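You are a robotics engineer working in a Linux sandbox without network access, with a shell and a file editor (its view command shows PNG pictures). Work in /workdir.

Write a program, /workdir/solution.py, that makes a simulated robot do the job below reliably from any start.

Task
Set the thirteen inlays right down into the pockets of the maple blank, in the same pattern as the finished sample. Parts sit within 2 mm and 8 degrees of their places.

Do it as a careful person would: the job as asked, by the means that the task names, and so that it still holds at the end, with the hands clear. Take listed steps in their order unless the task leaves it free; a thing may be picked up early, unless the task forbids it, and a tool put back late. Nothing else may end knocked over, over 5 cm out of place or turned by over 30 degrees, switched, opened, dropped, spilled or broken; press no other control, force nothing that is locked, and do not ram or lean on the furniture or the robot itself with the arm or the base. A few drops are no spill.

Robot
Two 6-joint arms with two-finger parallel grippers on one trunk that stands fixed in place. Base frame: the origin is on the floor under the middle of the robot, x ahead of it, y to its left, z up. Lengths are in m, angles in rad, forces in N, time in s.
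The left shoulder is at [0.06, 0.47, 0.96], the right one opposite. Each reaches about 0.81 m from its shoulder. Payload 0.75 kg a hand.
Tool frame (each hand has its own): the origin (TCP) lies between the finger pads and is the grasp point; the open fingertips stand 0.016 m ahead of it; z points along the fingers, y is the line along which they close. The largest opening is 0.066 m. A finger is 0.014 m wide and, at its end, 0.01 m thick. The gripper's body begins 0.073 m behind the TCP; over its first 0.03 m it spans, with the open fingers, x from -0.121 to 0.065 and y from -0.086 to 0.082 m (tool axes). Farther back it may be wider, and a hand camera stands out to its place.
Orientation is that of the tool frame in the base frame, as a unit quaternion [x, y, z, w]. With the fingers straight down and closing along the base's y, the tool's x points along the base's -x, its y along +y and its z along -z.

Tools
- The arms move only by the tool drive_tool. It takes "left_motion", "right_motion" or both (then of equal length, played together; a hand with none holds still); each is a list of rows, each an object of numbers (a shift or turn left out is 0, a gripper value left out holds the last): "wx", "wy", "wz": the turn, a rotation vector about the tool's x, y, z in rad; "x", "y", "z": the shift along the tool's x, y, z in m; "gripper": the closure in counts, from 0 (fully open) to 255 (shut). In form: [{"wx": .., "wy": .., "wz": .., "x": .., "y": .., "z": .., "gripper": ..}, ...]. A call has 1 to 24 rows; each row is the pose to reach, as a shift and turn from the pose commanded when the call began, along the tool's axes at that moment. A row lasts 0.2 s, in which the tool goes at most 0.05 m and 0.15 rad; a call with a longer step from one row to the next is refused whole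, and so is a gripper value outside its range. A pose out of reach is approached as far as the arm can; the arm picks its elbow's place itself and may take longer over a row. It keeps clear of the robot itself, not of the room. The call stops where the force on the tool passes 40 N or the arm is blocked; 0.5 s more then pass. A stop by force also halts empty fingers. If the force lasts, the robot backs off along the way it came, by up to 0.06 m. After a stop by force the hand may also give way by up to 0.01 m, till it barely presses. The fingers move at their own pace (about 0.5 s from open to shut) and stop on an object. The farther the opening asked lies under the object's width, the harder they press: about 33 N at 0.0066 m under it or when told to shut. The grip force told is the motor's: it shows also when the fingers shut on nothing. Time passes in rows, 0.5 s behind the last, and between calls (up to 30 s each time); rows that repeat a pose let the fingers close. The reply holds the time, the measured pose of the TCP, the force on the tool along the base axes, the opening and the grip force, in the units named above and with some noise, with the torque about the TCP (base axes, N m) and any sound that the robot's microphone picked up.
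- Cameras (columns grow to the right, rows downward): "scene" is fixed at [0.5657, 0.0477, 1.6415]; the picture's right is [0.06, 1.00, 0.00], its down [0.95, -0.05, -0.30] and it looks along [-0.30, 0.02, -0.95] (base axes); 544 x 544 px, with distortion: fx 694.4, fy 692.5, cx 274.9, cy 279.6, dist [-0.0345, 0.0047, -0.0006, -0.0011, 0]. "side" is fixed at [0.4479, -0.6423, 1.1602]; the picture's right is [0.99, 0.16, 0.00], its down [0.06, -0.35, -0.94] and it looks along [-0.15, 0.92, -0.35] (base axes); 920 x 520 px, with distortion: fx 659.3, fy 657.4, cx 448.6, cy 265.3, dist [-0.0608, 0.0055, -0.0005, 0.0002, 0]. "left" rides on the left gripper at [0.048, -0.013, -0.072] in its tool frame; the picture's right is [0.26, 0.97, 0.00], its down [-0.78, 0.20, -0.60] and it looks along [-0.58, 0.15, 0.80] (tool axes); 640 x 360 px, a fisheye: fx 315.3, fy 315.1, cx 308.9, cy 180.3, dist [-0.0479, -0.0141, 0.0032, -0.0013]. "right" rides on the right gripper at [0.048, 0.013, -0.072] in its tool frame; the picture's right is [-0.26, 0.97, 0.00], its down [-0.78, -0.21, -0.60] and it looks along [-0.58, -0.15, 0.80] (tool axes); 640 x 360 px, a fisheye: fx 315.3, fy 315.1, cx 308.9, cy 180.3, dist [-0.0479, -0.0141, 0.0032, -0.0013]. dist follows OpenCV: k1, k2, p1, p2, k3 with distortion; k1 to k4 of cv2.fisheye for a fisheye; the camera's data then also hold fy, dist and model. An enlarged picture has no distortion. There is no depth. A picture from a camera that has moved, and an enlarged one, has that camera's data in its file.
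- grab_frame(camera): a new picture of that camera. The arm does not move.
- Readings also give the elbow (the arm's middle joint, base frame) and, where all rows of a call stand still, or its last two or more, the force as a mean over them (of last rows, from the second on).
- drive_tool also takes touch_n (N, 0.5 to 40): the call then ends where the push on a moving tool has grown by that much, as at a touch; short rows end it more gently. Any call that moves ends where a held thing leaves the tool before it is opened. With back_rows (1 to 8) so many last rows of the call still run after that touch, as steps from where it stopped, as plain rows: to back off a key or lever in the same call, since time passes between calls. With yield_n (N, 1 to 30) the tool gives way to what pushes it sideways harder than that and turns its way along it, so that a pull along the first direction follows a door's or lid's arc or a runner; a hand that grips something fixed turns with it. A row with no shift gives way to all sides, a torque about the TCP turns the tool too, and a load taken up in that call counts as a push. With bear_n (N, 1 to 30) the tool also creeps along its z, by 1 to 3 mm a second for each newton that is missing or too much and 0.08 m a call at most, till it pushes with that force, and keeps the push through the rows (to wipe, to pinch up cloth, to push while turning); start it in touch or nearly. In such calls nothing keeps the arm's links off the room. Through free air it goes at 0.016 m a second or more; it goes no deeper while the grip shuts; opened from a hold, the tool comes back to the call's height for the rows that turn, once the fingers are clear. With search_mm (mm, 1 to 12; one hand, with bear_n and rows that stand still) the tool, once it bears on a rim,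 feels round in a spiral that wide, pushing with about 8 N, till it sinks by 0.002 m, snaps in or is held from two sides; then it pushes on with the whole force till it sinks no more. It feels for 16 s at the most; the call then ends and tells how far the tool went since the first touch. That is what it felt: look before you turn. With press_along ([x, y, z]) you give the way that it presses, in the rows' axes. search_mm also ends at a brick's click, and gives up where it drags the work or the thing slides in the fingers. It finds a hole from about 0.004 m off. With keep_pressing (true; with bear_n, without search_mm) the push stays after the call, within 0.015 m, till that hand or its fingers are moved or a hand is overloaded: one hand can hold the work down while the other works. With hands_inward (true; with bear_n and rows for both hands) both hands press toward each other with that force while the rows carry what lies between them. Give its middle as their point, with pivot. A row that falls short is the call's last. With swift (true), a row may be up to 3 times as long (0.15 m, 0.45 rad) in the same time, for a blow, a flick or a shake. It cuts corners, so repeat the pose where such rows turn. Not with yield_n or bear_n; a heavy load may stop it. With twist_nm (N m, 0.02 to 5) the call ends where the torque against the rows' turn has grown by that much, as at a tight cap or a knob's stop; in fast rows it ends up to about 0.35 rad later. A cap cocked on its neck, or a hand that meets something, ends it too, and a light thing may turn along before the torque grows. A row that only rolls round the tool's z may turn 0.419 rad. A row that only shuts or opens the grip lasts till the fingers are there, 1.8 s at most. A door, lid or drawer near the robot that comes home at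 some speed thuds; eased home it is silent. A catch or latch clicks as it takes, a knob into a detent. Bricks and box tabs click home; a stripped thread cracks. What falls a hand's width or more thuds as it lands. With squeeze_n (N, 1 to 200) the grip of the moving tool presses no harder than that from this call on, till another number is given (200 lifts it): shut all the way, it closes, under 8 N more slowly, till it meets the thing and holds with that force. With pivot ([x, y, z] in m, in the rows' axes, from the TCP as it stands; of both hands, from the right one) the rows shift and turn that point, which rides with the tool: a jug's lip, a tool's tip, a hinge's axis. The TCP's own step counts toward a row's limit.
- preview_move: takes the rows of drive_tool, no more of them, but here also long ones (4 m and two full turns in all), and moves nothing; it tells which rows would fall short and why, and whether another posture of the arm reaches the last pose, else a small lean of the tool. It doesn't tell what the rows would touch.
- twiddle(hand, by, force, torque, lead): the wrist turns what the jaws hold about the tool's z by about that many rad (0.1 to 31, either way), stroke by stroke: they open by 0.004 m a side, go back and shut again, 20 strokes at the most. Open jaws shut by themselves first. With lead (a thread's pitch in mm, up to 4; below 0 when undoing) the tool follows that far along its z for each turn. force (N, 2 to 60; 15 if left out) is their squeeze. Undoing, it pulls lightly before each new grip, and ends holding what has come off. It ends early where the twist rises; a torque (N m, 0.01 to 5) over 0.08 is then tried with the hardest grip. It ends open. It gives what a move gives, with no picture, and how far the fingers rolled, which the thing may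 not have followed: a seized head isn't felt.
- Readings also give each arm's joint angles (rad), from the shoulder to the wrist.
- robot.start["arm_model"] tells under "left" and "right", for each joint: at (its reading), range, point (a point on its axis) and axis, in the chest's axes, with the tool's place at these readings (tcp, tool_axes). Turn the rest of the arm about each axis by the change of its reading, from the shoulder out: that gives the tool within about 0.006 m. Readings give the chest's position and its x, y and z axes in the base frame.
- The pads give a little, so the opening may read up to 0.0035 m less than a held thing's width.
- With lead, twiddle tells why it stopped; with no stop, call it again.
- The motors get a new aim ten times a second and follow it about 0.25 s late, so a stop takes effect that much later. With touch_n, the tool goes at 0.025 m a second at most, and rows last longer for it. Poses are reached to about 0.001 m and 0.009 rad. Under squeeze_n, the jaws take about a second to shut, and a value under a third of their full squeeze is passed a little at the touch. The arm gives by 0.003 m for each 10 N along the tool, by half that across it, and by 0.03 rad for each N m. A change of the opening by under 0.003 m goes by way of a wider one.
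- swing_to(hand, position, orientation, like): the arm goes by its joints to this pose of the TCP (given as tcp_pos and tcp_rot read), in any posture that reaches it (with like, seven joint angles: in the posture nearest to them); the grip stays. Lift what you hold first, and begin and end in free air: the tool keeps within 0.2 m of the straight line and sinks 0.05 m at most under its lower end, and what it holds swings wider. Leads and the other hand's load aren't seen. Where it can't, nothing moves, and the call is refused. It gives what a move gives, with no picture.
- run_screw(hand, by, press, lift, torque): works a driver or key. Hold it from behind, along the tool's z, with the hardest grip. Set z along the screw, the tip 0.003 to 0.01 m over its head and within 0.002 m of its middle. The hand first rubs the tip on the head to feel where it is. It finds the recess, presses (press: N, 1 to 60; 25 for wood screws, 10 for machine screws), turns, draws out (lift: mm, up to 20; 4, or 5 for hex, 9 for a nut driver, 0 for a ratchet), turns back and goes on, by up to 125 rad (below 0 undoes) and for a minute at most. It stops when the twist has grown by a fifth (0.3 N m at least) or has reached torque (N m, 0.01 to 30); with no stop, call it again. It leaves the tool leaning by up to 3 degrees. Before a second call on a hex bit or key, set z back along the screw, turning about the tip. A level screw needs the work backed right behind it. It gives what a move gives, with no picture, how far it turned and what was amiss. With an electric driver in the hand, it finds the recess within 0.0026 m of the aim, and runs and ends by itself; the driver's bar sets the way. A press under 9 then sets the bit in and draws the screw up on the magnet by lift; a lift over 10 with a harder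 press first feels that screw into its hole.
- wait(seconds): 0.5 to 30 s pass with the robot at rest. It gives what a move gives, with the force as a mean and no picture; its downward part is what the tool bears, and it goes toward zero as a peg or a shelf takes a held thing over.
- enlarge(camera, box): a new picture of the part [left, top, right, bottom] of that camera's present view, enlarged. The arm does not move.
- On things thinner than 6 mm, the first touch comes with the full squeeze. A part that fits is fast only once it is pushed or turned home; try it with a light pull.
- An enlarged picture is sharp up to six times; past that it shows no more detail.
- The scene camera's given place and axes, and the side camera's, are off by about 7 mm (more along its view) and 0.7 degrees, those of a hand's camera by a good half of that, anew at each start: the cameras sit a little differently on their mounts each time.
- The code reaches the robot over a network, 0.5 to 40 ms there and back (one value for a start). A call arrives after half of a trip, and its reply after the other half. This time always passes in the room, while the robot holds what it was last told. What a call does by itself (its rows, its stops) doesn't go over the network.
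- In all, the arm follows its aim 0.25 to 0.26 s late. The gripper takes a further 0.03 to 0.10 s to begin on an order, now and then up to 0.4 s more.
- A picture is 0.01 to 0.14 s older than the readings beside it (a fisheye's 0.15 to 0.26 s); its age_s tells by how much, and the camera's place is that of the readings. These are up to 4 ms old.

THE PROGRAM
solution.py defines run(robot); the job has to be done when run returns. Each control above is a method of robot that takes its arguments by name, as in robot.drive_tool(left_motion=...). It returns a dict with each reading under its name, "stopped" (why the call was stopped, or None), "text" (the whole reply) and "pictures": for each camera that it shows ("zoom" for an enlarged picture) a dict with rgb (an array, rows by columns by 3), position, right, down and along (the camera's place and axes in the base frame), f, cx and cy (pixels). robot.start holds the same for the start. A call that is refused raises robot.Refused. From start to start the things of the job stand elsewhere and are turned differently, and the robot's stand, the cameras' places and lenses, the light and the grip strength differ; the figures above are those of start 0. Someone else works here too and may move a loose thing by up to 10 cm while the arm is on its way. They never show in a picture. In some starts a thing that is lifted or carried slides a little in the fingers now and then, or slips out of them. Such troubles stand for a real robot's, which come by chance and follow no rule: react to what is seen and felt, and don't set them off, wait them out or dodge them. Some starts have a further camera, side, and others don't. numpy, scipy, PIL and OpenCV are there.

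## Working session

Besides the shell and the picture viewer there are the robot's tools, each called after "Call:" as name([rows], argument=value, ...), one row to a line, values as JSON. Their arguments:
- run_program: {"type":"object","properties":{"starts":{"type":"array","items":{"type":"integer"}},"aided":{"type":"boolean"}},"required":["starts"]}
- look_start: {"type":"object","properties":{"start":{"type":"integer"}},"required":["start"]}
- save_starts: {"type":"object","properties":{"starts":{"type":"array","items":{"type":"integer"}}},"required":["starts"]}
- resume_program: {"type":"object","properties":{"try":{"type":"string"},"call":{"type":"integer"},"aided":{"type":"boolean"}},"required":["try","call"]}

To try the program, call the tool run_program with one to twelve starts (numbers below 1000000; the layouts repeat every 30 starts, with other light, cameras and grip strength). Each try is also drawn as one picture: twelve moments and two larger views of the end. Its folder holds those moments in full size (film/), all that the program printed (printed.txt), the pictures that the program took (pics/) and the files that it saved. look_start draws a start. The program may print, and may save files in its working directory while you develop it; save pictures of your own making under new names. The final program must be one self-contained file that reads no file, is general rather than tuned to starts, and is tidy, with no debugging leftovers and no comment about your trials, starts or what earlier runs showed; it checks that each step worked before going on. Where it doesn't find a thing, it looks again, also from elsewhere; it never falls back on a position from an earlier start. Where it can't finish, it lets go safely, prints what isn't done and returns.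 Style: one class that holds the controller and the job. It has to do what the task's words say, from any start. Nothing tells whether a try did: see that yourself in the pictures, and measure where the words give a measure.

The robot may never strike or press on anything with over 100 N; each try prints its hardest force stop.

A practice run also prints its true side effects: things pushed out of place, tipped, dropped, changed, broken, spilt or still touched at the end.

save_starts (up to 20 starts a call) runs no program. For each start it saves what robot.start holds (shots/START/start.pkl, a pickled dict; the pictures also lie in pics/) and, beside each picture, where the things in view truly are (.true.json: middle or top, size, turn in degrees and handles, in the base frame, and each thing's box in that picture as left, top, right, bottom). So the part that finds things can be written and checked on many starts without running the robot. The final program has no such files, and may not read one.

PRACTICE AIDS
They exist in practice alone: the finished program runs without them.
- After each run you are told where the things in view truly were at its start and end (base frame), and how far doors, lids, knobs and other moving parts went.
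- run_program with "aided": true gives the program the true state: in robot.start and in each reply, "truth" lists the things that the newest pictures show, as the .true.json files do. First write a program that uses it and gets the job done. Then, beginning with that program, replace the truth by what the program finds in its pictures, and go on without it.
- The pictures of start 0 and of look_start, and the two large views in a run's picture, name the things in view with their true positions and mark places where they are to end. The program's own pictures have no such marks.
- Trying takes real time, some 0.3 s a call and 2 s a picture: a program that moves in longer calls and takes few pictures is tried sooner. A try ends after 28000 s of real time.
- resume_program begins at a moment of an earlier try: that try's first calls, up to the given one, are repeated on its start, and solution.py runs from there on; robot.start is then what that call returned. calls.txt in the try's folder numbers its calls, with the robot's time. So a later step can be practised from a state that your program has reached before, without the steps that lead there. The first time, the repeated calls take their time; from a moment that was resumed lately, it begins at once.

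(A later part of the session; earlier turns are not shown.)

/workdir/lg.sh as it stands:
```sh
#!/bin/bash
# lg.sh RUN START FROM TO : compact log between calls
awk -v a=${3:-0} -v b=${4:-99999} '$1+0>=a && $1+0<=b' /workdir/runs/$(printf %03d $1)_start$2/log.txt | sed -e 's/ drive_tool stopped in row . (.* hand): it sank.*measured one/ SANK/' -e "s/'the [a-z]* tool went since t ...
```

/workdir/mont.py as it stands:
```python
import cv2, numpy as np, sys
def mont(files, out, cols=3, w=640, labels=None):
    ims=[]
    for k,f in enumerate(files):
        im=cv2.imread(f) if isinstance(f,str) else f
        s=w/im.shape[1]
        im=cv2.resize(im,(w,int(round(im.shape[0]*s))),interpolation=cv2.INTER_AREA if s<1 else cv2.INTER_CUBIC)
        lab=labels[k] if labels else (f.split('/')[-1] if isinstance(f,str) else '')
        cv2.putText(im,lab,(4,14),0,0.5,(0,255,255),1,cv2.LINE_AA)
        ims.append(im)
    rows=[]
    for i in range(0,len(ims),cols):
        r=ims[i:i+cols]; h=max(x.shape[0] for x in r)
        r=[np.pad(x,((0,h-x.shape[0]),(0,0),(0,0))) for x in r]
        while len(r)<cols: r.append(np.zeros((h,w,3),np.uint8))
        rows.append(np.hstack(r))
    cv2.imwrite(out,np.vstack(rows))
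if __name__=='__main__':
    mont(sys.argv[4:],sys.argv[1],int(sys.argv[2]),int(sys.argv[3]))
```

```bash
cd /workdir; ./lg.sh 28 314 255 560 | grep -v 'blank pic' | cut -c1-150
```

```text
 255 570 fingers 36.8 -> 36.9 hand (605.9 30.7 792.4)
 258 574 HOME 6 pic 83 s0.95 c1.00 n62 [-0.2 -0.3 0.1 |0.5 -1.4 0.8]
 258 574 plan 2 teal bar (561.8 -39.8 752.4) t49 y-113 s0.70 cost 6.0 right w22 slant 31>24 roll 31 rest (517.2 -68.0 753.5) t0
 258 574 plan 7 red dot (526.3 76.5 753.5) t0 y164 s0.97 cost 1.0 left w12 slant 36>36 roll 0 seat
 261 583 found pic 84 red dot (525.5 75.5 753.5) t0 y169 s0.96
 261 583 plan 7 red dot (525.5 75.5 753.5) t0 y169 s0.96 cost 1.0 left w12 slant 36>36 roll 0 seat
 264 593 track pic 85 s0.90 c0.99 n39 [0.1 -0.7 0.2 |-0.0 0.0 -0.0] z 753.7
 269 600 track pic 86 s0.92 c0.98 n39 [0.1 1.0 0.1 |0.0 -0.0 0.0] z 753.8
 270 601 fingers 0.0 -> 11.0 hand (530.3 74.6 758.9)
 275 619 held pic 87 True s0.80 c0.96 n40 first [0.3 0.1 0.1 |0.0 -0.1 0.0] o11.0
 275 619 off (0.7 0.8 21.0) tilt 0.7
 277 622 held pic 88 True s0.81 c1.00 n41 SLID(0.69) [-1.2 0.7 2.7 |-0.9 -3.1 -4.4] o11.0
 277 622 off (-0.1 0.6 9.2) tilt 15.3
 279 626 held pic 89 True s0.86 c1.00 n38 first [0.3 0.1 -0.2 |-0.1 0.2 -0.2] o11.0
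 279 626 off (3.1 1.7 13.9) tilt 19.2
 280 632 ENTER dot 7 left sl39 tilt13 wend0 down37 pull37 aim (-1.5 0.0 0.0) F [-5. -1. 2.]
 281 632 RESULT (1.7 -1.7 0.2) tilt 0.3
 282 633 fingers 24.0 -> 24.0 hand (605.1 60.7 795.4)
 286 644 OUT 7 pic 91 s0.34 c0.99 n55 [-1.2 3.2 -0.6 |-12.2 -2.1 -0.4]
 288 648 OUT 7 pic 92 s0.28 c0.91 n56 [-0.8 1.4 1.7 |-7.4 -0.6 0.2]
 290 653 OUT 7 pic 93 s0.73 c1.00 n33 [0.1 1.4 -2.5 |-12.0 -3.3 0.0]
 290 653 MISHAP the red dot does not sit in its pocket
 299 658 overview pic 94 cast [ 0.0047 -0.0651]
 299 658 found pic 94 purple diamond (484.2 -49.9 753.5) t0 y11 s0.97
 299 658 found pic 94 red arrow (525.6 127.2 753.5) t0 y168 s0.89
 299 658 found pic 94 red dot (602.8 68.5 794.4) t27 y155 s0.90
 299 658 found pic 94 black dot (483.4 0.5 753.5) t0 y163 s0.97
 299 658 found pic 94 teal bar (561.5 -39.8 752.4) t50 y-115 s0.71
 299 658 survey 5 lacking set()
 299 658 plan 2 teal bar (561.5 -39.8 752.4) t50 y-115 s0.71 cost 6.7 right w22 slant 31>27 roll 30 rest (517.2 -68.0 753.9) t9
 299 658 plan 7 red dot (602.8 68.5 794.4) t27 y155 s0.90 cost 3.2 left w12 slant 51>27 roll 3 seat
 302 678 found pic 95 red dot (598.1 69.6 794.2) t23 y102 s0.69
 302 678 plan 7 red dot (598.1 69.6 794.2) t23 y102 s0.69 cost 2.5 left w12 slant 53>30 roll 7 seat
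 305 686 track pic 96 s0.54 c1.00 n54 [2.3 -0.5 -2.0 |-1.8 -3.6 0.6] z 792.3
 309 692 track pic 97 s0.47 c1.00 n56 [1.3 -2.8 -0.9 |-0.0 0.1 -0.0] z 791.4
 309 692 MISHAP the red dot is not under the hand
 318 698 overview pic 98 cast [ 0.0047 -0.0651]
 318 698 found pic 98 purple diamond (484.2 -49.9 753.5) t0 y11 s0.97
 318 698 found pic 98 red arrow (525.6 127.2 753.5) t0 y168 s0.89
 318 698 found pic 98 red dot (602.8 68.5 794.4) t29 y121 s0.91
 318 698 found pic 98 black dot (483.4 0.5 753.5) t0 y163 s0.97
 318 698 found pic 98 teal bar (561.5 -39.8 752.4) t50 y-115 s0.71
 318 698 survey 5 lacking {('red', 'dot')}
 318 698 plan 2 teal bar (561.5 -39.8 752.4) t50 y-115 s0.71 cost 6.7 right w22 slant 31>27 roll 30 rest (517.2 -68.0 753.9) t9
 318 698 plan 7 red dot (602.8 68.5 794.4) t29 y121 s0.91 cost 3.2 left w12 slant 53>27 roll 6 seat
 321 717 found pic 99 teal bar (558.9 -46.5 743.9) t90 y82 s0.94
 323 722 found pic 100 teal bar (558.2 -46.4 743.9) t90 y-98 s0.93
 323 722 plan 2 teal bar (558.2 -46.4 743.9) t90 y-98 s0.93 cost 9.4 right w22 slant 54>27 roll 0 rest (517.2 -68.0 753.9) t9
 326 733 track pic 101 s0.57 c1.00 n82 [3.9 0.5 0.3 |-0.0 -0.1 -0.4] z 744.3
 332 742 track pic 102 s0.52 c1.00 n79 [-0.3 1.8 -0.1 |0.0 -0.0 0.2] z 744.1
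 333 744 fingers 0.0 -> 20.8 hand (558.8 -43.8 748.4)
 337 752 held pic 103 True s0.79 c1.00 n75 first [-0.7 0.0 0.2 |0.1 0.1 -0.1] o20.8
 340 756 fingers 34.0 -> 33.8 hand (520.1 -69.9 756.5)
 344 766 found pic 104 teal bar (516.2 -68.5 753.5) t0 y-180 s0.77
 344 766 plan 2 teal bar (516.2 -68.5 753.5) t0 y-180 s0.77 cost 0.8 right w8 slant 42>42 roll -0 seat
 348 781 track pic 105 s0.89 c1.00 n77 [2.0 1.2 -0.0 |-0.1 -0.1 0.4] z 753.5
 351 784 track pic 106 s0.83 c1.00 n78 [0.4 -0.3 0.1 |-0.0 -0.0 0.1] z 753.6
 352 786 fingers 0.0 -> 7.0 hand (523.4 -68.6 758.3)
 355 790 held pic 107 True s0.87 c1.00 n52 first [0.4 -0.0 -0.0 |-0.0 -0.2 1.1] o7.0
 355 790 off (0.7 -1.0 18.8) tilt 0.2
 357 794 held pic 108 True s0.87 c1.00 n52 first [0.1 -0.0 -0.0 |0.1 0.3 0.1] o7.0
 357 794 off (-0.6 0.2 14.5) tilt 19.5
 358 800 ENTER bar 2 right sl43 tilt13 wend0 down33 pull8 aim (-1.5 -0.0 0.0) F [-14. -2. 8.]
 359 800 RESULT (1.5 0.2 4.1) tilt 0.8
 361 806 PRESS sway1.8
 362 806 RESULT (1.9 -0.1 4.6) tilt 1.2
 364 808 held pic 111 True s0.85 c1.00 n48 first [-0.1 0.1 0.1 |-0.1 -0.2 -0.5] o7.0
 364 808 off (1.9 0.5 14.3) tilt 0.8
 366 812 held pic 112 True s0.90 c1.00 n53 first [0.2 -0.1 -0.0 |0.1 0.2 0.5] o7.0
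 366 812 off (-1.8 3.1 18.4) tilt 20.1
 368 814 held pic 113 True s0.86 c1.00 n52 first [-0.1 0.0 -0.0 |0.0 0.0 0.0] o7.0
 368 814 off (0.8 1.3 14.2) tilt 19.4
 369 820 ENTER bar 2 right sl43 tilt13 wend0 down33 pull8 aim (-2.2 0.1 0.0) F [-15. -2. 8.]
 370 820 RESULT (1.1 0.0 3.6) tilt 0.9
 372 826 PRESS sway1.8
 373 826 RESULT (3.8 -0.7 8.1) tilt 1.5
 375 828 held pic 116 True s0.86 c1.00 n49 first [-0.0 0.0 0.0 |-0.1 -0.2 -0.2] o7.0
 375 828 off (3.6 0.5 15.9) tilt 0.6
 377 831 held pic 117 True s0.86 c1.00 n53 first [0.1 -0.0 0.0 |0.0 0.4 0.1] o7.0
 377 831 off (1.4 2.5 21.1) tilt 20.6
 379 834 held pic 118 True s0.84 c1.00 n53 first [-0.0 0.0 -0.0 |-0.0 -0.0 -0.1] o7.0
 379 834 off (2.1 2.5 16.0) tilt 19.4
 380 839 ENTER bar 2 right sl43 tilt13 wend0 down33 pull8 aim (-3.5 0.3 0.0) F [-11. -1. 5.]
 381 839 RESULT (0.6 0.1 -0.5) tilt 0.3
 382 841 fingers 20.0 -> 19.7 hand (608.6 -59.9 791.5)
 386 853 HOME 2 pic 120 s0.95 c1.00 n38 [-0.0 0.4 0.1 |0.5 -1.4 0.2]
 386 853 plan 1 black dot (483.4 0.5 753.5) t0 y163 s0.97 cost 0.5 right w12 slant 30>30 roll -0 seat
 388 857 found pic 121 black dot (478.9 -3.4 753.5) t0 y171 s0.94
 388 857 plan 1 black dot (478.9 -3.4 753.5) t0 y171 s0.94 cost 0.6 right w12 slant 30>30 roll 0 seat
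 390 863 track pic 122 s0.90 c1.00 n55 [0.1 0.3 0.1 |0.0 -0.0 0.0] z 753.6
 393 866 track pic 123 s0.90 c1.00 n56 [-0.8 -0.1 -0.0 |-0.0 -0.0 -0.1] z 753.5
 394 868 fingers 0.0 -> 10.9 hand (483.4 -1.1 758.8)
 398 875 held pic 124 True s0.70 c1.00 n52 first [-1.3 0.0 -0.0 |-0.1 -0.1 0.2] o10.9
 398 875 off (-0.8 -4.3 15.1) tilt 1.0
 400 880 held pic 125 True s0.56 c1.00 n51 first [0.0 -0.0 -0.0 |0.1 0.1 -0.2] o10.9
 400 880 off (4.0 1.9 20.7) tilt 20.4
 402 884 held pic 126 True s0.64 c1.00 n52 first [-0.0 0.0 0.1 |0.0 0.0 -0.1] o10.9
 402 884 off (-1.7 0.9 12.2) tilt 18.9
 403 892 ENTER dot 1 right sl30 tilt13 wend0 down25 pull25 aim (-1.5 -0.0 0.0) F [-12. -1. 5.]
 404 892 RESULT (0.5 0.2 0.1) tilt 0.4
 405 893 fingers 24.0 -> 23.8 hand (606.7 -72.7 794.6)
 408 899 HOME 1 pic 128 s0.96 c1.00 n28 [-0.0 0.1 -0.2 |0.1 -0.9 -0.0]
 408 899 plan 0 red arrow (525.6 127.2 753.5) t0 y168 s0.89 cost 3.9 left w14 slant 36>36 roll 0 rest (517.2 2.0 753.5) t0
 413 912 found pic 129 red arrow (522.5 126.2 753.5) t0 y170 s0.90
 413 912 plan 0 red arrow (522.5 126.2 753.5) t0 y170 s0.90 cost 3.9 left w14 slant 36>36 roll 0 rest (517.2 2.0 753.5) t0
 415 922 track pic 130 s0.93 c1.00 n92 [0.2 -0.7 0.0 |-0.0 -0.1 -0.4] z 753.6
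 420 928 track pic 131 s0.93 c0.99 n91 [0.7 0.2 0.1 |-0.0 -0.1 0.1] z 753.6
 421 930 fingers 0.0 -> 12.7 hand (523.6 123.4 758.8)
 424 935 held pic 132 True s0.81 c0.82 n93 first [-0.1 0.2 0.2 |0.1 0.1 -0.5] o12.7
 427 939 fingers 26.0 -> 25.7 hand (516.9 0.3 757.5)
 431 949 found pic 133 red arrow (517.1 1.8 753.5) t0 y-180 s0.96
 431 949 plan 0 red arrow (517.1 1.8 753.5) t0 y-180 s0.96 cost 2.1 right w14 slant 42>42 roll 0 seat
 436 962 track pic 134 s0.92 c1.00 n93 [0.5 2.0 0.0 |-0.0 0.1 0.7] z 753.6
 440 967 track pic 135 s0.80 c1.00 n94 [-1.3 0.3 0.1 |0.0 -0.0 -0.2] z 753.6
 441 968 fingers 0.0 -> 12.9 hand (517.0 12.2 758.1)
 444 972 held pic 136 True s0.82 c0.97 n79 first [0.3 -0.0 -0.3 |-0.1 -0.0 0.7] o12.9
 444 972 off (1.5 0.2 20.2) tilt 0.3
 446 976 held pic 137 True s0.81 c1.00 n81 first [0.2 -0.1 -0.0 |0.1 0.2 0.1] o12.9
 446 976 off (-0.3 1.6 12.2) tilt 19.1
 447 982 ENTER arrow 0 right sl42 tilt13 wend0 down19 pull16 aim (-1.5 0.0 0.0) F [-10. 1. 3.]
 448 982 RESULT (-0.0 -0.6 -0.8) tilt 0.2
 449 983 fingers 26.0 -> 26.2 hand (604.8 -95.9 792.3)
 453 993 HOME 0 pic 139 s0.97 c1.00 n49 [-0.1 -0.4 0.1 |-0.4 -0.7 -0.1]
 453 993 plan 3 purple diamond (484.2 -49.9 753.5) t0 y11 s0.97 cost 1.1 right w15 slant 36>36 roll 0 seat
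 455 999 found pic 140 purple diamond (480.4 -55.5 753.5) t0 y11 s0.97
 455 999 plan 3 purple diamond (480.4 -55.5 753.5) t0 y11 s0.97 cost 1.2 right w15 slant 36>36 roll -0 seat
 457 1005 track pic 141 s0.89 c1.00 n88 [0.1 -0.2 0.0 |-0.0 -0.1 -0.5] z 753.5
 460 1009 track pic 142 s0.83 c1.00 n87 [-0.7 0.4 -0.1 |0.0 0.0 0.8] z 753.4
 461 1010 fingers 0.0 -> 14.2 hand (484.0 -50.8 758.5)
 464 1016 held pic 143 True s0.84 c1.00 n87 first [-1.5 -0.1 -0.8 |0.2 -0.8 0.0] o14.2
 464 1016 off (1.4 1.7 18.3) tilt 1.3
 466 1020 held pic 144 True s0.80 c1.00 n86 first [0.1 0.0 0.1 |-0.1 0.4 -0.4] o14.2
 466 1020 off (-1.9 0.9 14.9) tilt 18.2
 467 1028 ENTER diamond 3 right sl37 tilt13 wend0 down52 pull52 aim (-1.5 -0.0 0.0) F [-6. 1. 3.]
 468 1028 RESULT (4.3 -1.4 5.0) tilt 0.9
 470 1030 held pic 146 True s0.85 c1.00 n81 first [-0.1 0.0 -0.0 |-0.0 -0.4 0.1] o14.1
 470 1030 off (4.2 4.5 15.4) tilt 1.7
 472 1035 held pic 147 True s0.81 c1.00 n86 first [0.2 -0.1 0.0 |0.0 0.2 -0.1] o14.1
 472 1035 off (2.2 1.1 19.3) tilt 19.0
 474 1039 held pic 148 True s0.78 c1.00 n84 first [-0.0 0.0 0.0 |-0.0 -0.0 -0.0] o14.1
 474 1039 off (-0.2 1.9 17.9) tilt 19.6
 475 1046 ENTER diamond 3 right sl36 tilt13 wend0 down52 pull52 aim (-3.0 0.5 0.0) F [-6. 1. 1.]
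 476 1046 RESULT (0.0 -0.1 0.0) tilt 0.1
 477 1048 fingers 27.1 -> 27.2 hand (604.5 -29.8 793.9)
 480 1054 HOME 3 pic 150 s0.93 c1.00 n54 [-0.2 0.3 -0.3 |-0.3 -0.3 -0.0]
 480 1054 plan 7 red dot (602.8 68.5 794.4) t29 y121 s0.91 cost 3.2 left w12 slant 53>27 roll 6 seat
 485 1066 found pic 151 red dot (600.0 69.7 794.5) t31 y129 s0.98
 485 1066 plan 7 red dot (600.0 69.7 794.5) t31 y129 s0.98 cost 3.4 left w12 slant 48>18 roll -15 rest (517.2 52.0 753.5) t0
 489 1080 track pic 152 s0.92 c1.00 n42 [0.9 -3.5 -0.4 |1.1 1.0 -0.1] z 794.1
 493 1085 track pic 153 s0.90 c1.00 n43 [0.7 -0.1 -0.3 |-0.0 0.0 0.2] z 793.8
 494 1087 fingers 0.0 -> 11.2 hand (601.8 66.3 797.4)
 497 1093 held pic 154 True s0.55 c1.00 n39 first [-0.8 -0.1 0.2 |-0.1 0.1 -0.1] o11.2
 500 1099 fingers 24.0 -> 23.9 hand (519.2 51.3 758.0)
 503 1103 found pic 155 red dot (515.2 52.5 753.5) t0 y149 s0.83
 503 1103 plan 7 red dot (515.2 52.5 753.5) t0 y149 s0.83 cost 0.8 left w12 slant 36>36 roll 0 seat
 508 1121 track pic 156 s0.91 c1.00 n39 [0.5 -0.2 0.2 |-0.0 0.0 0.1] z 753.7
 514 1129 track pic 157 s0.92 c1.00 n39 [-0.8 0.2 0.1 |-0.0 -0.0 -0.1] z 753.8
 515 1131 fingers 0.0 -> 11.0 hand (519.9 55.1 757.4)
 520 1148 held pic 158 True s0.88 c0.95 n41 SLID(0.68) [-2.0 1.1 5.3 |-0.7 -3.5 -3.6] o11.0
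 520 1148 off (-3.9 2.6 8.6) tilt 5.0
 522 1154 held pic 159 True s0.85 c1.00 n40 first [0.2 0.0 -0.0 |-0.0 -0.0 -0.2] o11.0
 522 1154 off (2.4 -1.2 16.8) tilt 18.9
 523 1160 ENTER dot 7 left sl40 tilt13 wend0 down23 pull23 aim (-1.5 0.0 0.0) F [-5. -1. 1.]
 524 1160 RESULT (1.4 -1.1 -0.1) tilt 0.8
 525 1161 fingers 24.0 -> 23.8 hand (604.9 59.7 798.9)
 529 1172 OUT 7 pic 161 s0.28 c1.00 n55 [-0.6 2.5 -2.0 |-6.3 -0.5 0.3]
 531 1175 OUT 7 pic 162 s0.18 c0.97 n14 [-0.0 0.1 1.1 |-0.5 -0.2 0.0]
 533 1180 OUT 7 pic 163 s0.84 c1.00 n29 [-0.1 0.4 -3.4 |-3.8 -2.2 0.1]
 533 1180 MISHAP the red dot does not sit in its pocket
 542 1186 overview pic 164 cast [ 0.0047 -0.0651]
 542 1186 found pic 164 red dot (603.4 68.8 794.6) t48 y106 s0.93
 542 1186 survey 1 lacking {('red', 'dot')}
 542 1186 plan 7 red dot (603.4 68.8 794.6) t48 y106 s0.93 cost 4.6 left w12 slant 22>30 roll 15 seat
 545 1198 found pic 165 red dot (598.6 70.3 794.7) t41 y120 s0.93
 545 1198 plan 7 red dot (598.6 70.3 794.7) t41 y120 s0.93 cost 3.7 left w12 slant 21>27 roll 14 seat
 547 1203 track pic 166 s0.95 c1.00 n36 [1.2 -1.9 -1.3 |-0.5 -2.9 1.3] z 793.3
 552 1209 track pic 167 s0.77 c1.00 n41 [0.2 -0.4 -0.4 |1.5 0.1 0.8] z 792.9
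 553 1211 fingers 0.0 -> 0.1 hand (599.3 68.8 798.7)
 554 1212 fingers 26.0 -> 26.2 hand (597.3 70.7 794.4)
 554 1212 MISHAP the fingers did not close on the red dot as they should
```

```bash
cd /workdir; cat v.py; python3 v.py 28 314 86 87 88 89 90 91 92 93 95
```

```text
# v.py RUN START pics...  -> /tmp/m.png
import sys,cv2,numpy as np
from mont import mont
run,st=sys.argv[1:3]; a=sys.argv[3:]; crop=1.0; raw=False
if a[0].startswith('c'): crop=float(a[0][1:]); a=a[1:]
if a[0]=='raw': raw=True; a=a[1:]
ims=[]
for n in a:
    d=f'/workdir/runs/{int(run):03d}_start{st}'
    if raw:
        import pickle; im=cv2.imdecode(pickle.load(open(f'{d}/k{int(n):03d}.pkl','rb'))['rgb'],1)[:,:,::-1]; im=(255*(im/255.)**.7).astype(np.uint8)
    else: im=cv2.imread(f'{d}/v{int(n):03d}.jpg')
    h,w=im.shape[:2]; m=int((1-crop)/2*h); k=int((1-crop)/2*w); ims.append(im[m:h-m,k:w-k].copy())
n=len(ims); cols=min(n,4) if n!=6 else 3
mont(ims,'/tmp/m.png',cols,{1:900,2:600,3:480}.get(cols,380),a)
```

View /tmp/m.png

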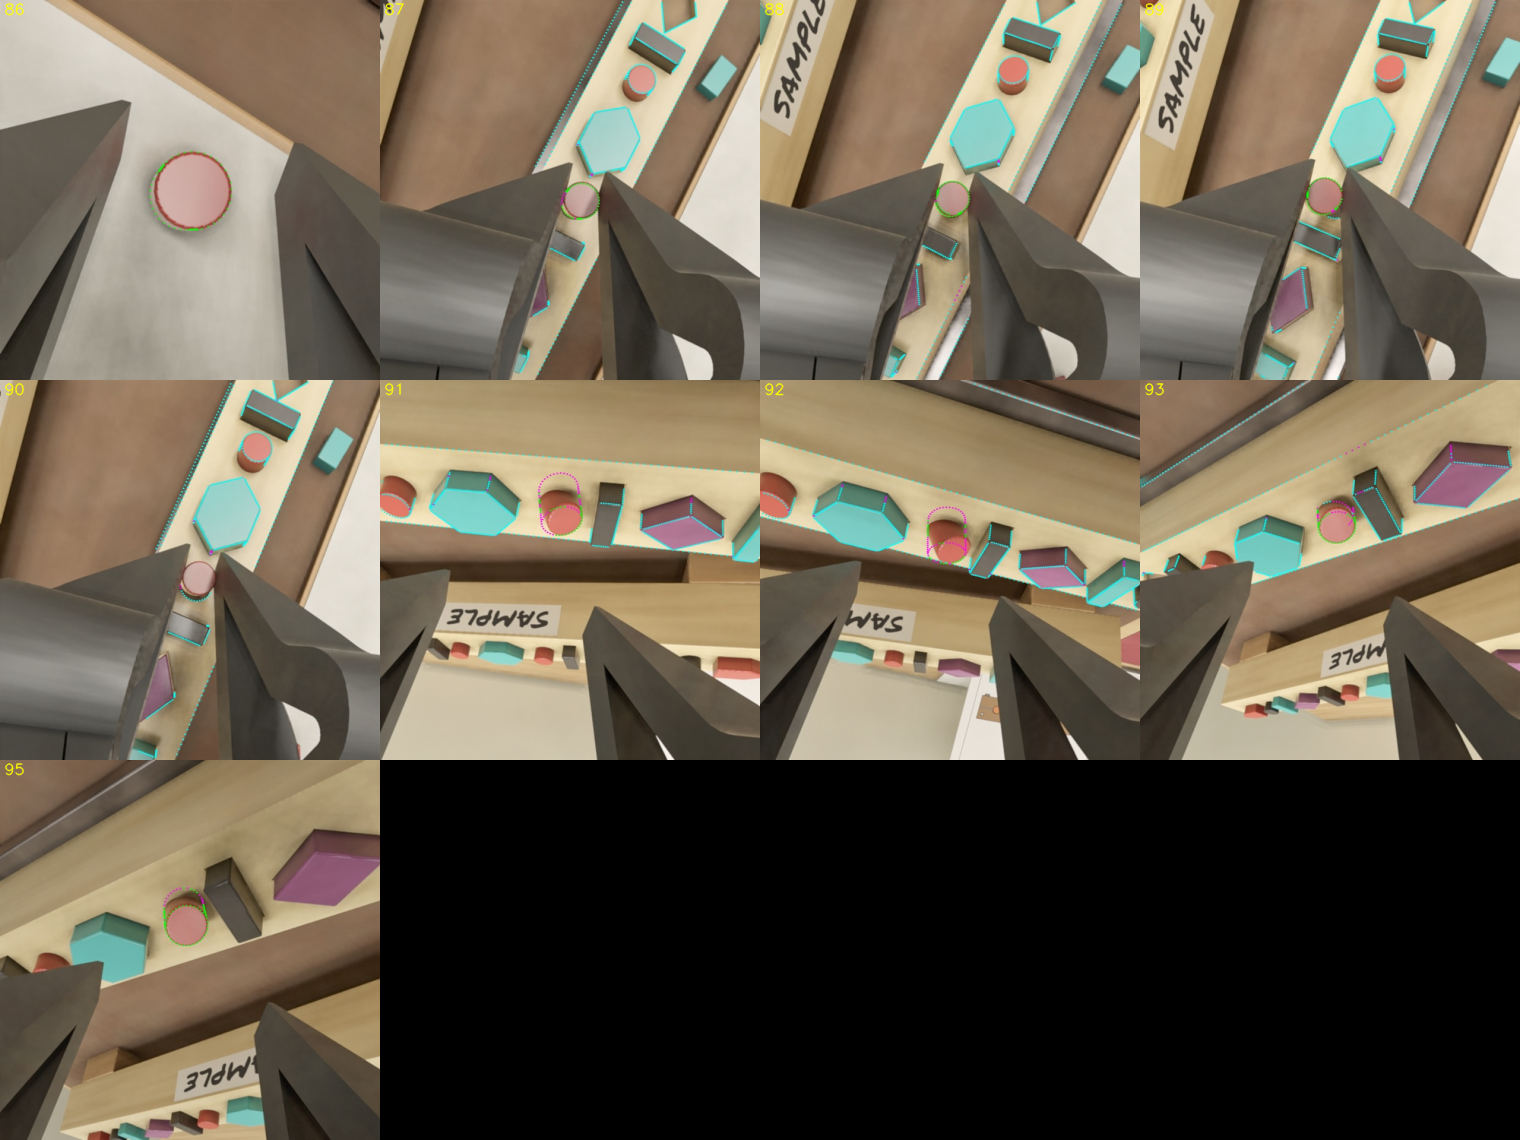

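```bash
cd /workdir; python3 v.py 28 314 c0.3 raw 87 88 89 158 ; cp /tmp/m.png /tmp/m1.png; python3 v.py 28 314 c0.3 87 88 89 158; python3 -c "
import cv2,numpy as np
cv2.imwrite('/tmp/m.png',np.vstack([cv2.imread('/tmp/m1.png'),cv2.imread('/tmp/m.png')]))"; cat src/c_vision.py | sed -n 1,330p
```

```text
# ---------------------------------------------------------------- pictures

def developed(rgb, f, centre, at):
    """A pinhole picture with its colours in Lab and their gradients.

    Its tones are red and blue over green, as logarithms; its light is the brightness as a share of white.
    """
    lab = cv2.GaussianBlur(cv2.cvtColor(rgb.astype(np.float32) / 255, cv2.COLOR_RGB2Lab), (0, 0), 0.8)
    soft = cv2.GaussianBlur(rgb.astype(np.float32), (0, 0), 1.0) + 10
    light = np.maximum.reduce(cv2.split(soft))
    return Record(rgb=rgb, lab=lab, f=f, centre=centre, at=at, bodies=[], free=rgb.any(-1), cast=np.zeros(2),
                  tones=np.log(soft[..., ::2] / soft[..., 1:2]), light=light / np.percentile(light[::8, ::8], 97),
                  slope_x=cv2.Sobel(lab, -1, 1, 0, scale=0.125), slope_y=cv2.Sobel(lab, -1, 0, 1, scale=0.125))


def camera_pose(shot):
    return pose(Rotation.from_matrix(np.c_[shot['right'], shot['down'], shot['along']]).as_matrix(), shot['position'])


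def as_picture(shot):
    return developed(shot['rgb'], shot['f'], np.array([shot['cx'], shot['cy']]) - 0.5, camera_pose(shot))


def stitched(shots):
    """One picture from several enlargements of the same view."""
    f = min(shot['f'] for shot in shots)
    corners = np.array([(np.array([(0, 0), shot['rgb'].shape[1::-1]]) - [shot['cx'], shot['cy']]) * f / shot['f']
                        for shot in shots])
    origin = corners[:, 0].min(0)
    size = np.ceil(corners[:, 1].max(0) - origin).astype(int)
    rgb = np.zeros((size[1], size[0], 3), np.uint8)
    for shot, corner in zip(shots, corners[:, 0]):
        scale = f / shot['f']
        warp = np.c_[np.eye(2) * scale, corner - origin + (scale - 1) / 2]
        cv2.warpAffine(shot['rgb'], warp, size.tolist(), rgb, borderMode=cv2.BORDER_TRANSPARENT)
    return developed(rgb, f, -origin - 0.5, camera_pose(shots[0]))


def coarser(picture, f):
    scale = min(1.0, f / picture.f)
    rgb = cv2.resize(picture.rgb, None, fx=scale, fy=scale, interpolation=cv2.INTER_AREA)
    return developed(rgb, picture.f * scale, (picture.centre + 0.5) * scale - 0.5, picture.at)


def project(picture, seen):
    """Pixels of points that are given in the camera's frame."""
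    return picture.f * seen[..., :2] / np.maximum(seen[..., 2:], 1e-4) + picture.centre


def pixels(picture, points):
    return project(picture, carry(inverse(picture.at), points))


def on_plane(picture, pixel, height):
    ray = np.concatenate([(pixel - picture.centre) / picture.f, np.ones_like(pixel[..., :1])], -1)
    ray = ray @ picture.at[:3, :3].T
    return picture.at[:3, 3] + ray * (height - picture.at[2, 3]) / ray[..., 2:]


def inside(picture, pixel, border=3):
    return ((pixel > border) & (pixel < np.array(picture.rgb.shape[1::-1]) - 1 - border)).all(-1)


def sample(image, pixel):
    grid = np.clip(pixel, -1e4, 1e4).astype(np.float32).reshape(len(pixel), -1, 2)
    values = cv2.remap(image, grid, None, cv2.INTER_LINEAR, borderMode=cv2.BORDER_REPLICATE)
    return values.reshape(pixel.shape[:-1] + image.shape[2:])


def pixel_steps(picture, seen, directions):
    return picture.f * (directions[:, :2] - seen[:, :2] * directions[:, 2:] / seen[:, 2:]) / seen[:, 2:]


def edge_normals(picture, edges):
    """Unit normals in the picture, pointing outward, of edges given in the camera's frame."""
    along = unit(pixel_steps(picture, edges.points, edges.tangents))
    normals = np.c_[along[:, 1], -along[:, 0]]
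    outward = (normals * pixel_steps(picture, edges.points, edges.outward)).sum(1)
    return normals * np.where(outward < 0, -1, 1)[:, None]


def edge_strength(picture, pixel, normals, brighter):
    """How clearly, from 0 to 1, and how steeply the colour changes along the normals at these pixels."""
    dx, dy = sample(picture.slope_x, pixel), sample(picture.slope_y, pixel)
    nx, ny = normals[:, None, :1], normals[:, None, 1:]
    across, along = dx * nx + dy * ny, dx * ny - dy * nx
    steep = np.linalg.norm(across, axis=-1) * (across[..., 0] * brighter[:, None] >= 0)
    net = np.maximum(steep - np.linalg.norm(along, axis=-1), 0) ** 2
    return net / (net + 1.0), steep


def fit_pose(picture, guess, edges_for, prior, reaches, centre=None):
    """Fits a model's edges to a picture, starting from its guessed pose in the camera's frame.

    edges_for(pose) gives the visible edges in the model's frame. prior is the information on the pose round
    centre (or the guess), in the model's frame. Each of reaches is one round's search width. The result holds the
    pose, the information that the picture gave, and the share of the edge points that lie on an edge.
    """
    centre = guess if centre is None else centre
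    fit = Record(at=guess, information=np.zeros((6, 6)), support=0.0, count=0, evidence=0.0)
    for reach in reaches:
        edges = edges_for(fit.at)
        edges = some(edges, inside(picture, project(picture, carry(fit.at, edges.points))))
        if len(edges.points) < 8:
            return Record(at=guess, information=np.zeros((6, 6)), support=0.0, count=0, evidence=0.0)
        seen = placed(edges, fit.at)
        start, normals = project(picture, seen.points), edge_normals(picture, seen)
        scale = picture.f / seen.points[:, 2]
        width = int(np.clip(reach * np.median(scale), 4, 70))
        offsets = np.arange(-width - 1, width + 2.0)
        places = start[:, None] + offsets[:, None] * normals[:, None]
        clear, steep = edge_strength(picture, places, normals, edges.brighter)
        before, here, after = steep[:, :-2], steep[:, 1:-1], steep[:, 2:]
        peaks = clear[:, 1:-1] * ((here > before) & (here >= after))
        best = np.argsort(-peaks * here, axis=1)[:, :5]
        found = offsets[1:-1] + np.clip(0.5 * (after - before) / np.maximum(2 * here - before - after, 1e-6), -1, 1)
        found, peaks = np.take_along_axis(found, best, 1), np.take_along_axis(peaks, best, 1)
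        noise = np.hypot(0.6, edges.blur * scale)
        lengths = np.linalg.norm(np.cross(seen.tangents, unit(seen.points)), axis=1)
        for slack in width * np.array([0.5, 0.35, 0.25, 0.17, 0.12, 0.08, 0.05]):
            points = carry(fit.at, edges.points)
            misses = found - ((project(picture, points) - start) * normals).sum(1)[:, None]
            sd = np.hypot(noise, slack)
            shares = peaks * np.exp(-0.5 * (misses / (1.5 * sd[:, None])) ** 2)
            total = shares.sum(1)
            miss = (shares * misses).sum(1) / (total + 1e-12)
            weight = lengths * total / (total + 0.25) / sd ** 2 / 4
            pull = np.c_[normals, -(normals * points[:, :2]).sum(1) / points[:, 2]] * picture.f / points[:, 2:]
            pull = pull @ fit.at[:3, :3]
            rows = np.c_[pull, np.cross(edges.points, pull)]
            fit.information = rows.T @ (rows * weight[:, None])
            away = twist(inverse(centre) @ fit.at)
            fit.at = fit.at @ untwist(np.linalg.solve(fit.information + prior, rows.T @ (weight * miss) - prior @ away))
        fit.edges, fit.hits = edges, (peaks * np.exp(-0.5 * (misses / (2 * noise[:, None])) ** 2)).max(1)
        fit.count = lengths[edges.rim].sum()
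        fit.support = (fit.hits * lengths)[edges.rim].sum() / max(fit.count, 1)
        fit.evidence = ((fit.hits - np.where(edges.rim, 0.45, 0.3)) * lengths).sum()
    return fit


def slide(picture, guesses, edges_for, reach, grain=0.4 * MM):
    """The best of the guessed poses, in the camera's frame, each moved by up to reach across the view."""
    depth = max(guesses[0][2, 3], 0.05)
    coarse = coarser(picture, depth / grain)
    steps = np.arange(-np.ceil(reach * coarse.f / depth), reach * coarse.f / depth + 1)
    offsets = np.stack(np.meshgrid(steps, steps), -1).reshape(-1, 2)
    best_score, best = 0.0, guesses[0]
    for guess in guesses:
        edges = placed(edges_for(guess), guess)
        edges = some(edges, inside(coarse, project(coarse, edges.points), 0))
        edges = some(edges, slice(None, None, 1 + len(edges.points) // 120))
        if len(edges.points) < 8:
            continue
        clear, _ = edge_strength(coarse, project(coarse, edges.points)[:, None] + offsets,
                                 edge_normals(coarse, edges), edges.brighter)
        scores = clear.mean(0) * (1 - 0.1 * (offsets ** 2).sum(1) / steps[0] ** 2)
        if scores.max() > best_score:
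            best_score, best = scores.max(), shift(offsets[scores.argmax()] * depth / coarse.f, 0) @ guess
    return best


def plan_view(picture, image, frame, half, step):
    """The image as it would look straight down on the plane z = 0 of frame; rows run along x, columns along y."""
    x, y = (np.arange(-h, h + step / 2, step) for h in half)
    seen = inverse(picture.at) @ frame
    lens = np.array([[picture.f, 0, picture.centre[0]], [0, picture.f, picture.centre[1]], [0, 0, 1]])
    warp = lens @ seen[:3, [0, 1, 3]] @ np.array([[0, step, x[0]], [step, 0, y[0]], [0, 0, 1]])
    return cv2.warpPerspective(image, warp, (len(y), len(x)), flags=cv2.INTER_LINEAR | cv2.WARP_INVERSE_MAP)


def blank_template(step):
    """Bright wood with dark pockets, as weights that sum to nothing."""
    fine = 0.25 * MM
    half = np.ceil(BLANK_TOP.max(0) / step) * step - 2 * step
    size = np.round((2 * half + step) / step).astype(int)
    image = np.ones(size * int(round(step / fine)), np.float32)
    for shape, at in POCKETS:
        outline = OUTLINES[shape] @ at[:2, :2].T + at[:2, 3]
        cv2.fillPoly(image, [np.round((outline + half + step / 2) / fine)[:, ::-1].astype(np.int32)], 0)
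    image = cv2.resize(image, size[::-1].tolist(), interpolation=cv2.INTER_AREA)
    return image - image.mean()


def contrast(picture, size):
    """How much brighter each pixel is than its surroundings, clipped."""
    light = picture.lab[..., 0]
    out = np.clip((cv2.GaussianBlur(light, (0, 0), size / 8) - cv2.GaussianBlur(light, (0, 0), size)) / 12, -1, 1)
    return out * picture.free


def match_row(picture, image, frame, search, turns, step=2 * MM, template=blank_template(2 * MM)):
    """The best match for the row of pockets in the plane of frame, within search of it and for these turns."""
    half = (np.array(template.shape) - 1) / 2 * step + np.round(np.array(search) / step) * step
    image, matches = image.astype(np.float32), []
    for turned in (frame @ about('z', angle) for angle in turns):
        scores = cv2.matchTemplate(plan_view(picture, image, turned, half, step), template, cv2.TM_CCORR)
        best = np.array(np.unravel_index(scores.argmax(), scores.shape)) - (np.array(scores.shape) - 1) / 2
        matches.append((scores.max() / np.abs(template).sum(), turned @ shift(best * step, 0)))
    return max(matches, key=lambda match: match[0])


def block(picture, bodies):
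    """Notes bodies, pairs of a solid and its pose, that stand in the way of the view."""
    mask = picture.free.astype(np.uint8)
    for solid, at in bodies:
        hull = cv2.convexHull(np.clip(pixels(picture, carry(at, solid.corners)), -1e4, 1e4).astype(np.int32))
        cv2.fillConvexPoly(mask, hull, 0)
        cv2.polylines(mask, [hull], True, 0, 1 + int(picture.f * 0.015))
    picture.bodies, picture.free = picture.bodies + bodies, mask > 0


# ---------------------------------------------------------------- telling inlays in a picture

COLOURS = ('red', 'black', 'teal', 'purple')
# The middle and the half width of each hue, and the levels of brightness at which patches are sought.
HUES = {'red': (-4 * DEG, 19 * DEG), 'purple': (42 * DEG, 25 * DEG), 'teal': (180 * DEG, 30 * DEG)}
BLACK_BANDS = [(0, 0.85), (0, 0.72), (0, 0.5), (0, 0.33), (0.3, 0.85), (0.3, 0.72), (0.3, 0.55)]
COLOUR_BANDS = [(low, np.inf) for low in (0, 0.4, 0.52, 0.64, 0.76, 0.88)]
GREY, MAPLE, MAPLE_FROM_ABOVE = np.array([[0.02, -0.04], [0.075, -0.25], [0.05, -0.16]])
BARE_WOOD = np.array([(x, y, 0) for x in (-15, 15) for y in range(-150, 151, 10)]) * MM


def colour_cast(pictures, blank, maple):
    """How a camera shifts the tones, by its pictures of the blank's top face, whose true tones are given."""
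    tones = [maple]
    for picture in pictures:
        spots = pixels(picture, carry(blank, BARE_WOOD))
        shown = inside(picture, spots) & (sample(picture.free.astype(np.float32), spots) > 0.9)
        tones += list(sample(picture.tones, spots)[shown])
    return np.median(tones, 0) - maple


def paint(picture, colour, dark=0.85):
    """From 0 to 1, how much each pixel has the colour, glare or not; black is grey and darker than that share."""
    warm, cool = cv2.split(picture.tones - np.float32(picture.cast + GREY))
    if colour == 'black':
        breadth = 0.14 + 2.5 * np.clip(0.3 - picture.light, 0, 0.12)
        margin = np.minimum(breadth - np.hypot(warm - 0.02, cool + 0.02), 0.5 * np.log(dark / picture.light))
    else:
        hue, breadth = HUES[colour]
        along, across = warm * np.cos(hue) + cool * np.sin(hue), cool * np.cos(hue) - warm * np.sin(hue)
        margin = np.minimum(along - 0.08, along * np.tan(breadth) - np.abs(across))
    return np.clip(0.5 + margin / 0.05, 0, 1).astype(np.float32)


def blobs(picture, colour, grain):
    """The sharp outlines of the patches of a colour that are at least grain pixels thick and touch no border.

    They are sought at several levels of brightness, to part a thing from its shadow, its mirror image and the ground.
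    """
    coloured, light, found = (paint(picture, colour) > 0.5) & picture.free, picture.light, []
    disc, speck = (cv2.getStructuringElement(cv2.MORPH_ELLIPSE, (int(size) | 1,) * 2) for size in (grain, grain / 3))
    sharp = cv2.dilate(np.linalg.norm(np.dstack([picture.slope_x, picture.slope_y]), axis=-1), speck) > 1
    for low, high in BLACK_BANDS if colour == 'black' else COLOUR_BANDS:
        mask = (coloured & (low < light) & (light < high)).astype(np.uint8)
        mask = cv2.morphologyEx(cv2.morphologyEx(mask, cv2.MORPH_CLOSE, speck), cv2.MORPH_OPEN, disc)
        outlines, tree = cv2.findContours(mask, cv2.RETR_CCOMP, cv2.CHAIN_APPROX_NONE)
        for outline, links in zip(outlines, tree[0] if outlines else ()):
            x, y = outline[:, 0].T
            extent = (outline[:, 0] @ ring(1, 8).T).max(0)
            if (links[3] < 0 and inside(picture, outline, 0).all() and sharp[y, x].mean() > 0.6
                    and all(np.abs(extent - other).max() > grain / 3 for other, _ in found)):
                found.append((extent, outline[:, 0].astype(np.float32)))
    return [outline for _, outline in found]


def upper_corners(solid, turns):
    """Which corners belong to a face that looks upward; only those faces show their own colour."""
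    on_face = solid.corners @ solid.normals.T > solid.levels - solid.radius - 1e-6
    upward = turns[..., 2, :] @ solid.normals.T
    return (upward >= np.minimum(0.55, upward.max(-1, keepdims=True))) @ on_face.T


def attitudes(shape):
    """The turns in which an inlay may lie: on one of its faces, or leaning on something."""
    solid, is_round = SOLIDS[shape], shape == 'dot'
    faces = [-UP] + [np.r_[normal, 0] for normal in side_normals(OUTLINES[shape])[:1 if is_round else None]]
    leans = [[np.sin(tilt) * np.cos(way), np.sin(tilt) * np.sin(way), -np.cos(tilt)]
             for tilt in np.arange(15, 80, 12) * DEG
             for way in np.linspace(0, 2 * np.pi, 1 if is_round else int(24 * np.sin(tilt)), endpoint=False)]
    downs = np.array(faces + leans)
    tips = Rotation.from_rotvec(unit(np.cross(downs, -UP)) * np.arccos(-downs[:, 2:])).as_matrix()
    spins = Rotation.from_rotvec(np.arange(36)[:, None] * UP * np.pi / 18).as_matrix()
    turns = (spins @ tips[:, None]).reshape(-1, 3, 3)
    return Record(turns=turns, resting=np.repeat(np.arange(len(downs)) < len(faces), len(spins)),
                  corners=np.einsum('kij,cj->cki', turns, solid.corners), upper=upper_corners(solid, turns).T)


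ATTITUDES = {shape: attitudes(shape) for shape in OUTLINES}
AROUND = unit([way for way in itertools.product((-1, 0, 1), repeat=3) if any(way)])


def propped(shape, turns, downhill):
    """In which attitudes an inlay has tipped over an edge in this direction, and has a face on that edge."""
    if downhill is None or not downhill.any():
        return np.zeros(turns.shape[:-2], bool)
    forward, aside, upward = (way @ turns @ SOLIDS[shape].normals.T for way in (downhill, np.cross(UP, downhill), UP))
    return ((forward < -0.1) & (np.abs(aside) < 0.15) & (upward < -0.7)).any(-1)


def guesses_for(picture, outline, place, shape, downhill):
    """Poses near place in which the inlay, or its upper faces, would have about this outline in the picture."""
    seen, ways, lying = carry(inverse(picture.at), place), ring(1, 20), ATTITUDES[shape]
    directions = ways @ pixel_steps(picture, np.tile(seen, (3, 1)), picture.at[:3, :3]).T
    lengths = np.linalg.norm(directions, axis=1)
    reaches = (((outline - project(picture, seen)) @ ways.T).max(0) + 0.5) / lengths - 0.4 * MM
    directions /= lengths[:, None]
    extents, guesses = lying.corners @ directions.T, []
    tipped_over = propped(shape, lying.turns, downhill) & ~lying.resting
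    odd_toll = 0.15 * MM if downhill is None else 0.6 * MM
    for extent in (extents.max(0), np.where(lying.upper[..., None], extents, -1).max(0)):
        shifts = (reaches - extent) @ np.linalg.pinv(directions, 1e-3).T
        misses = reaches - extent - shifts @ directions.T
        costs = np.sqrt(misses.var(1) + 0.4 * misses.mean(1) ** 2)
        for group, toll in ((lying.resting, 0), (tipped_over, 0), (~lying.resting & ~tipped_over, odd_toll)):
            among, kept = np.flatnonzero(group), []
            for k in among[np.argsort(costs[among])[:60]]:
                form = (lying.corners[:, k] @ AROUND.T).max(0)
                if len(kept) < 3 and all(np.abs(form - other).max() > 2 * MM for other in kept):
                    kept.append(form)
                    guesses.append(Record(shape=shape, at=pose(lying.turns[k], place + shifts[k]),
                                          resting=lying.resting[k], cost=costs[k] + toll))
    return guesses


def in_frame(matrix, rotation):
    """The information or variance of a pose, turned from the outer axes into the axes of that pose."""
    both = np.kron(np.eye(2), rotation)
    return both.T @ matrix @ both
```

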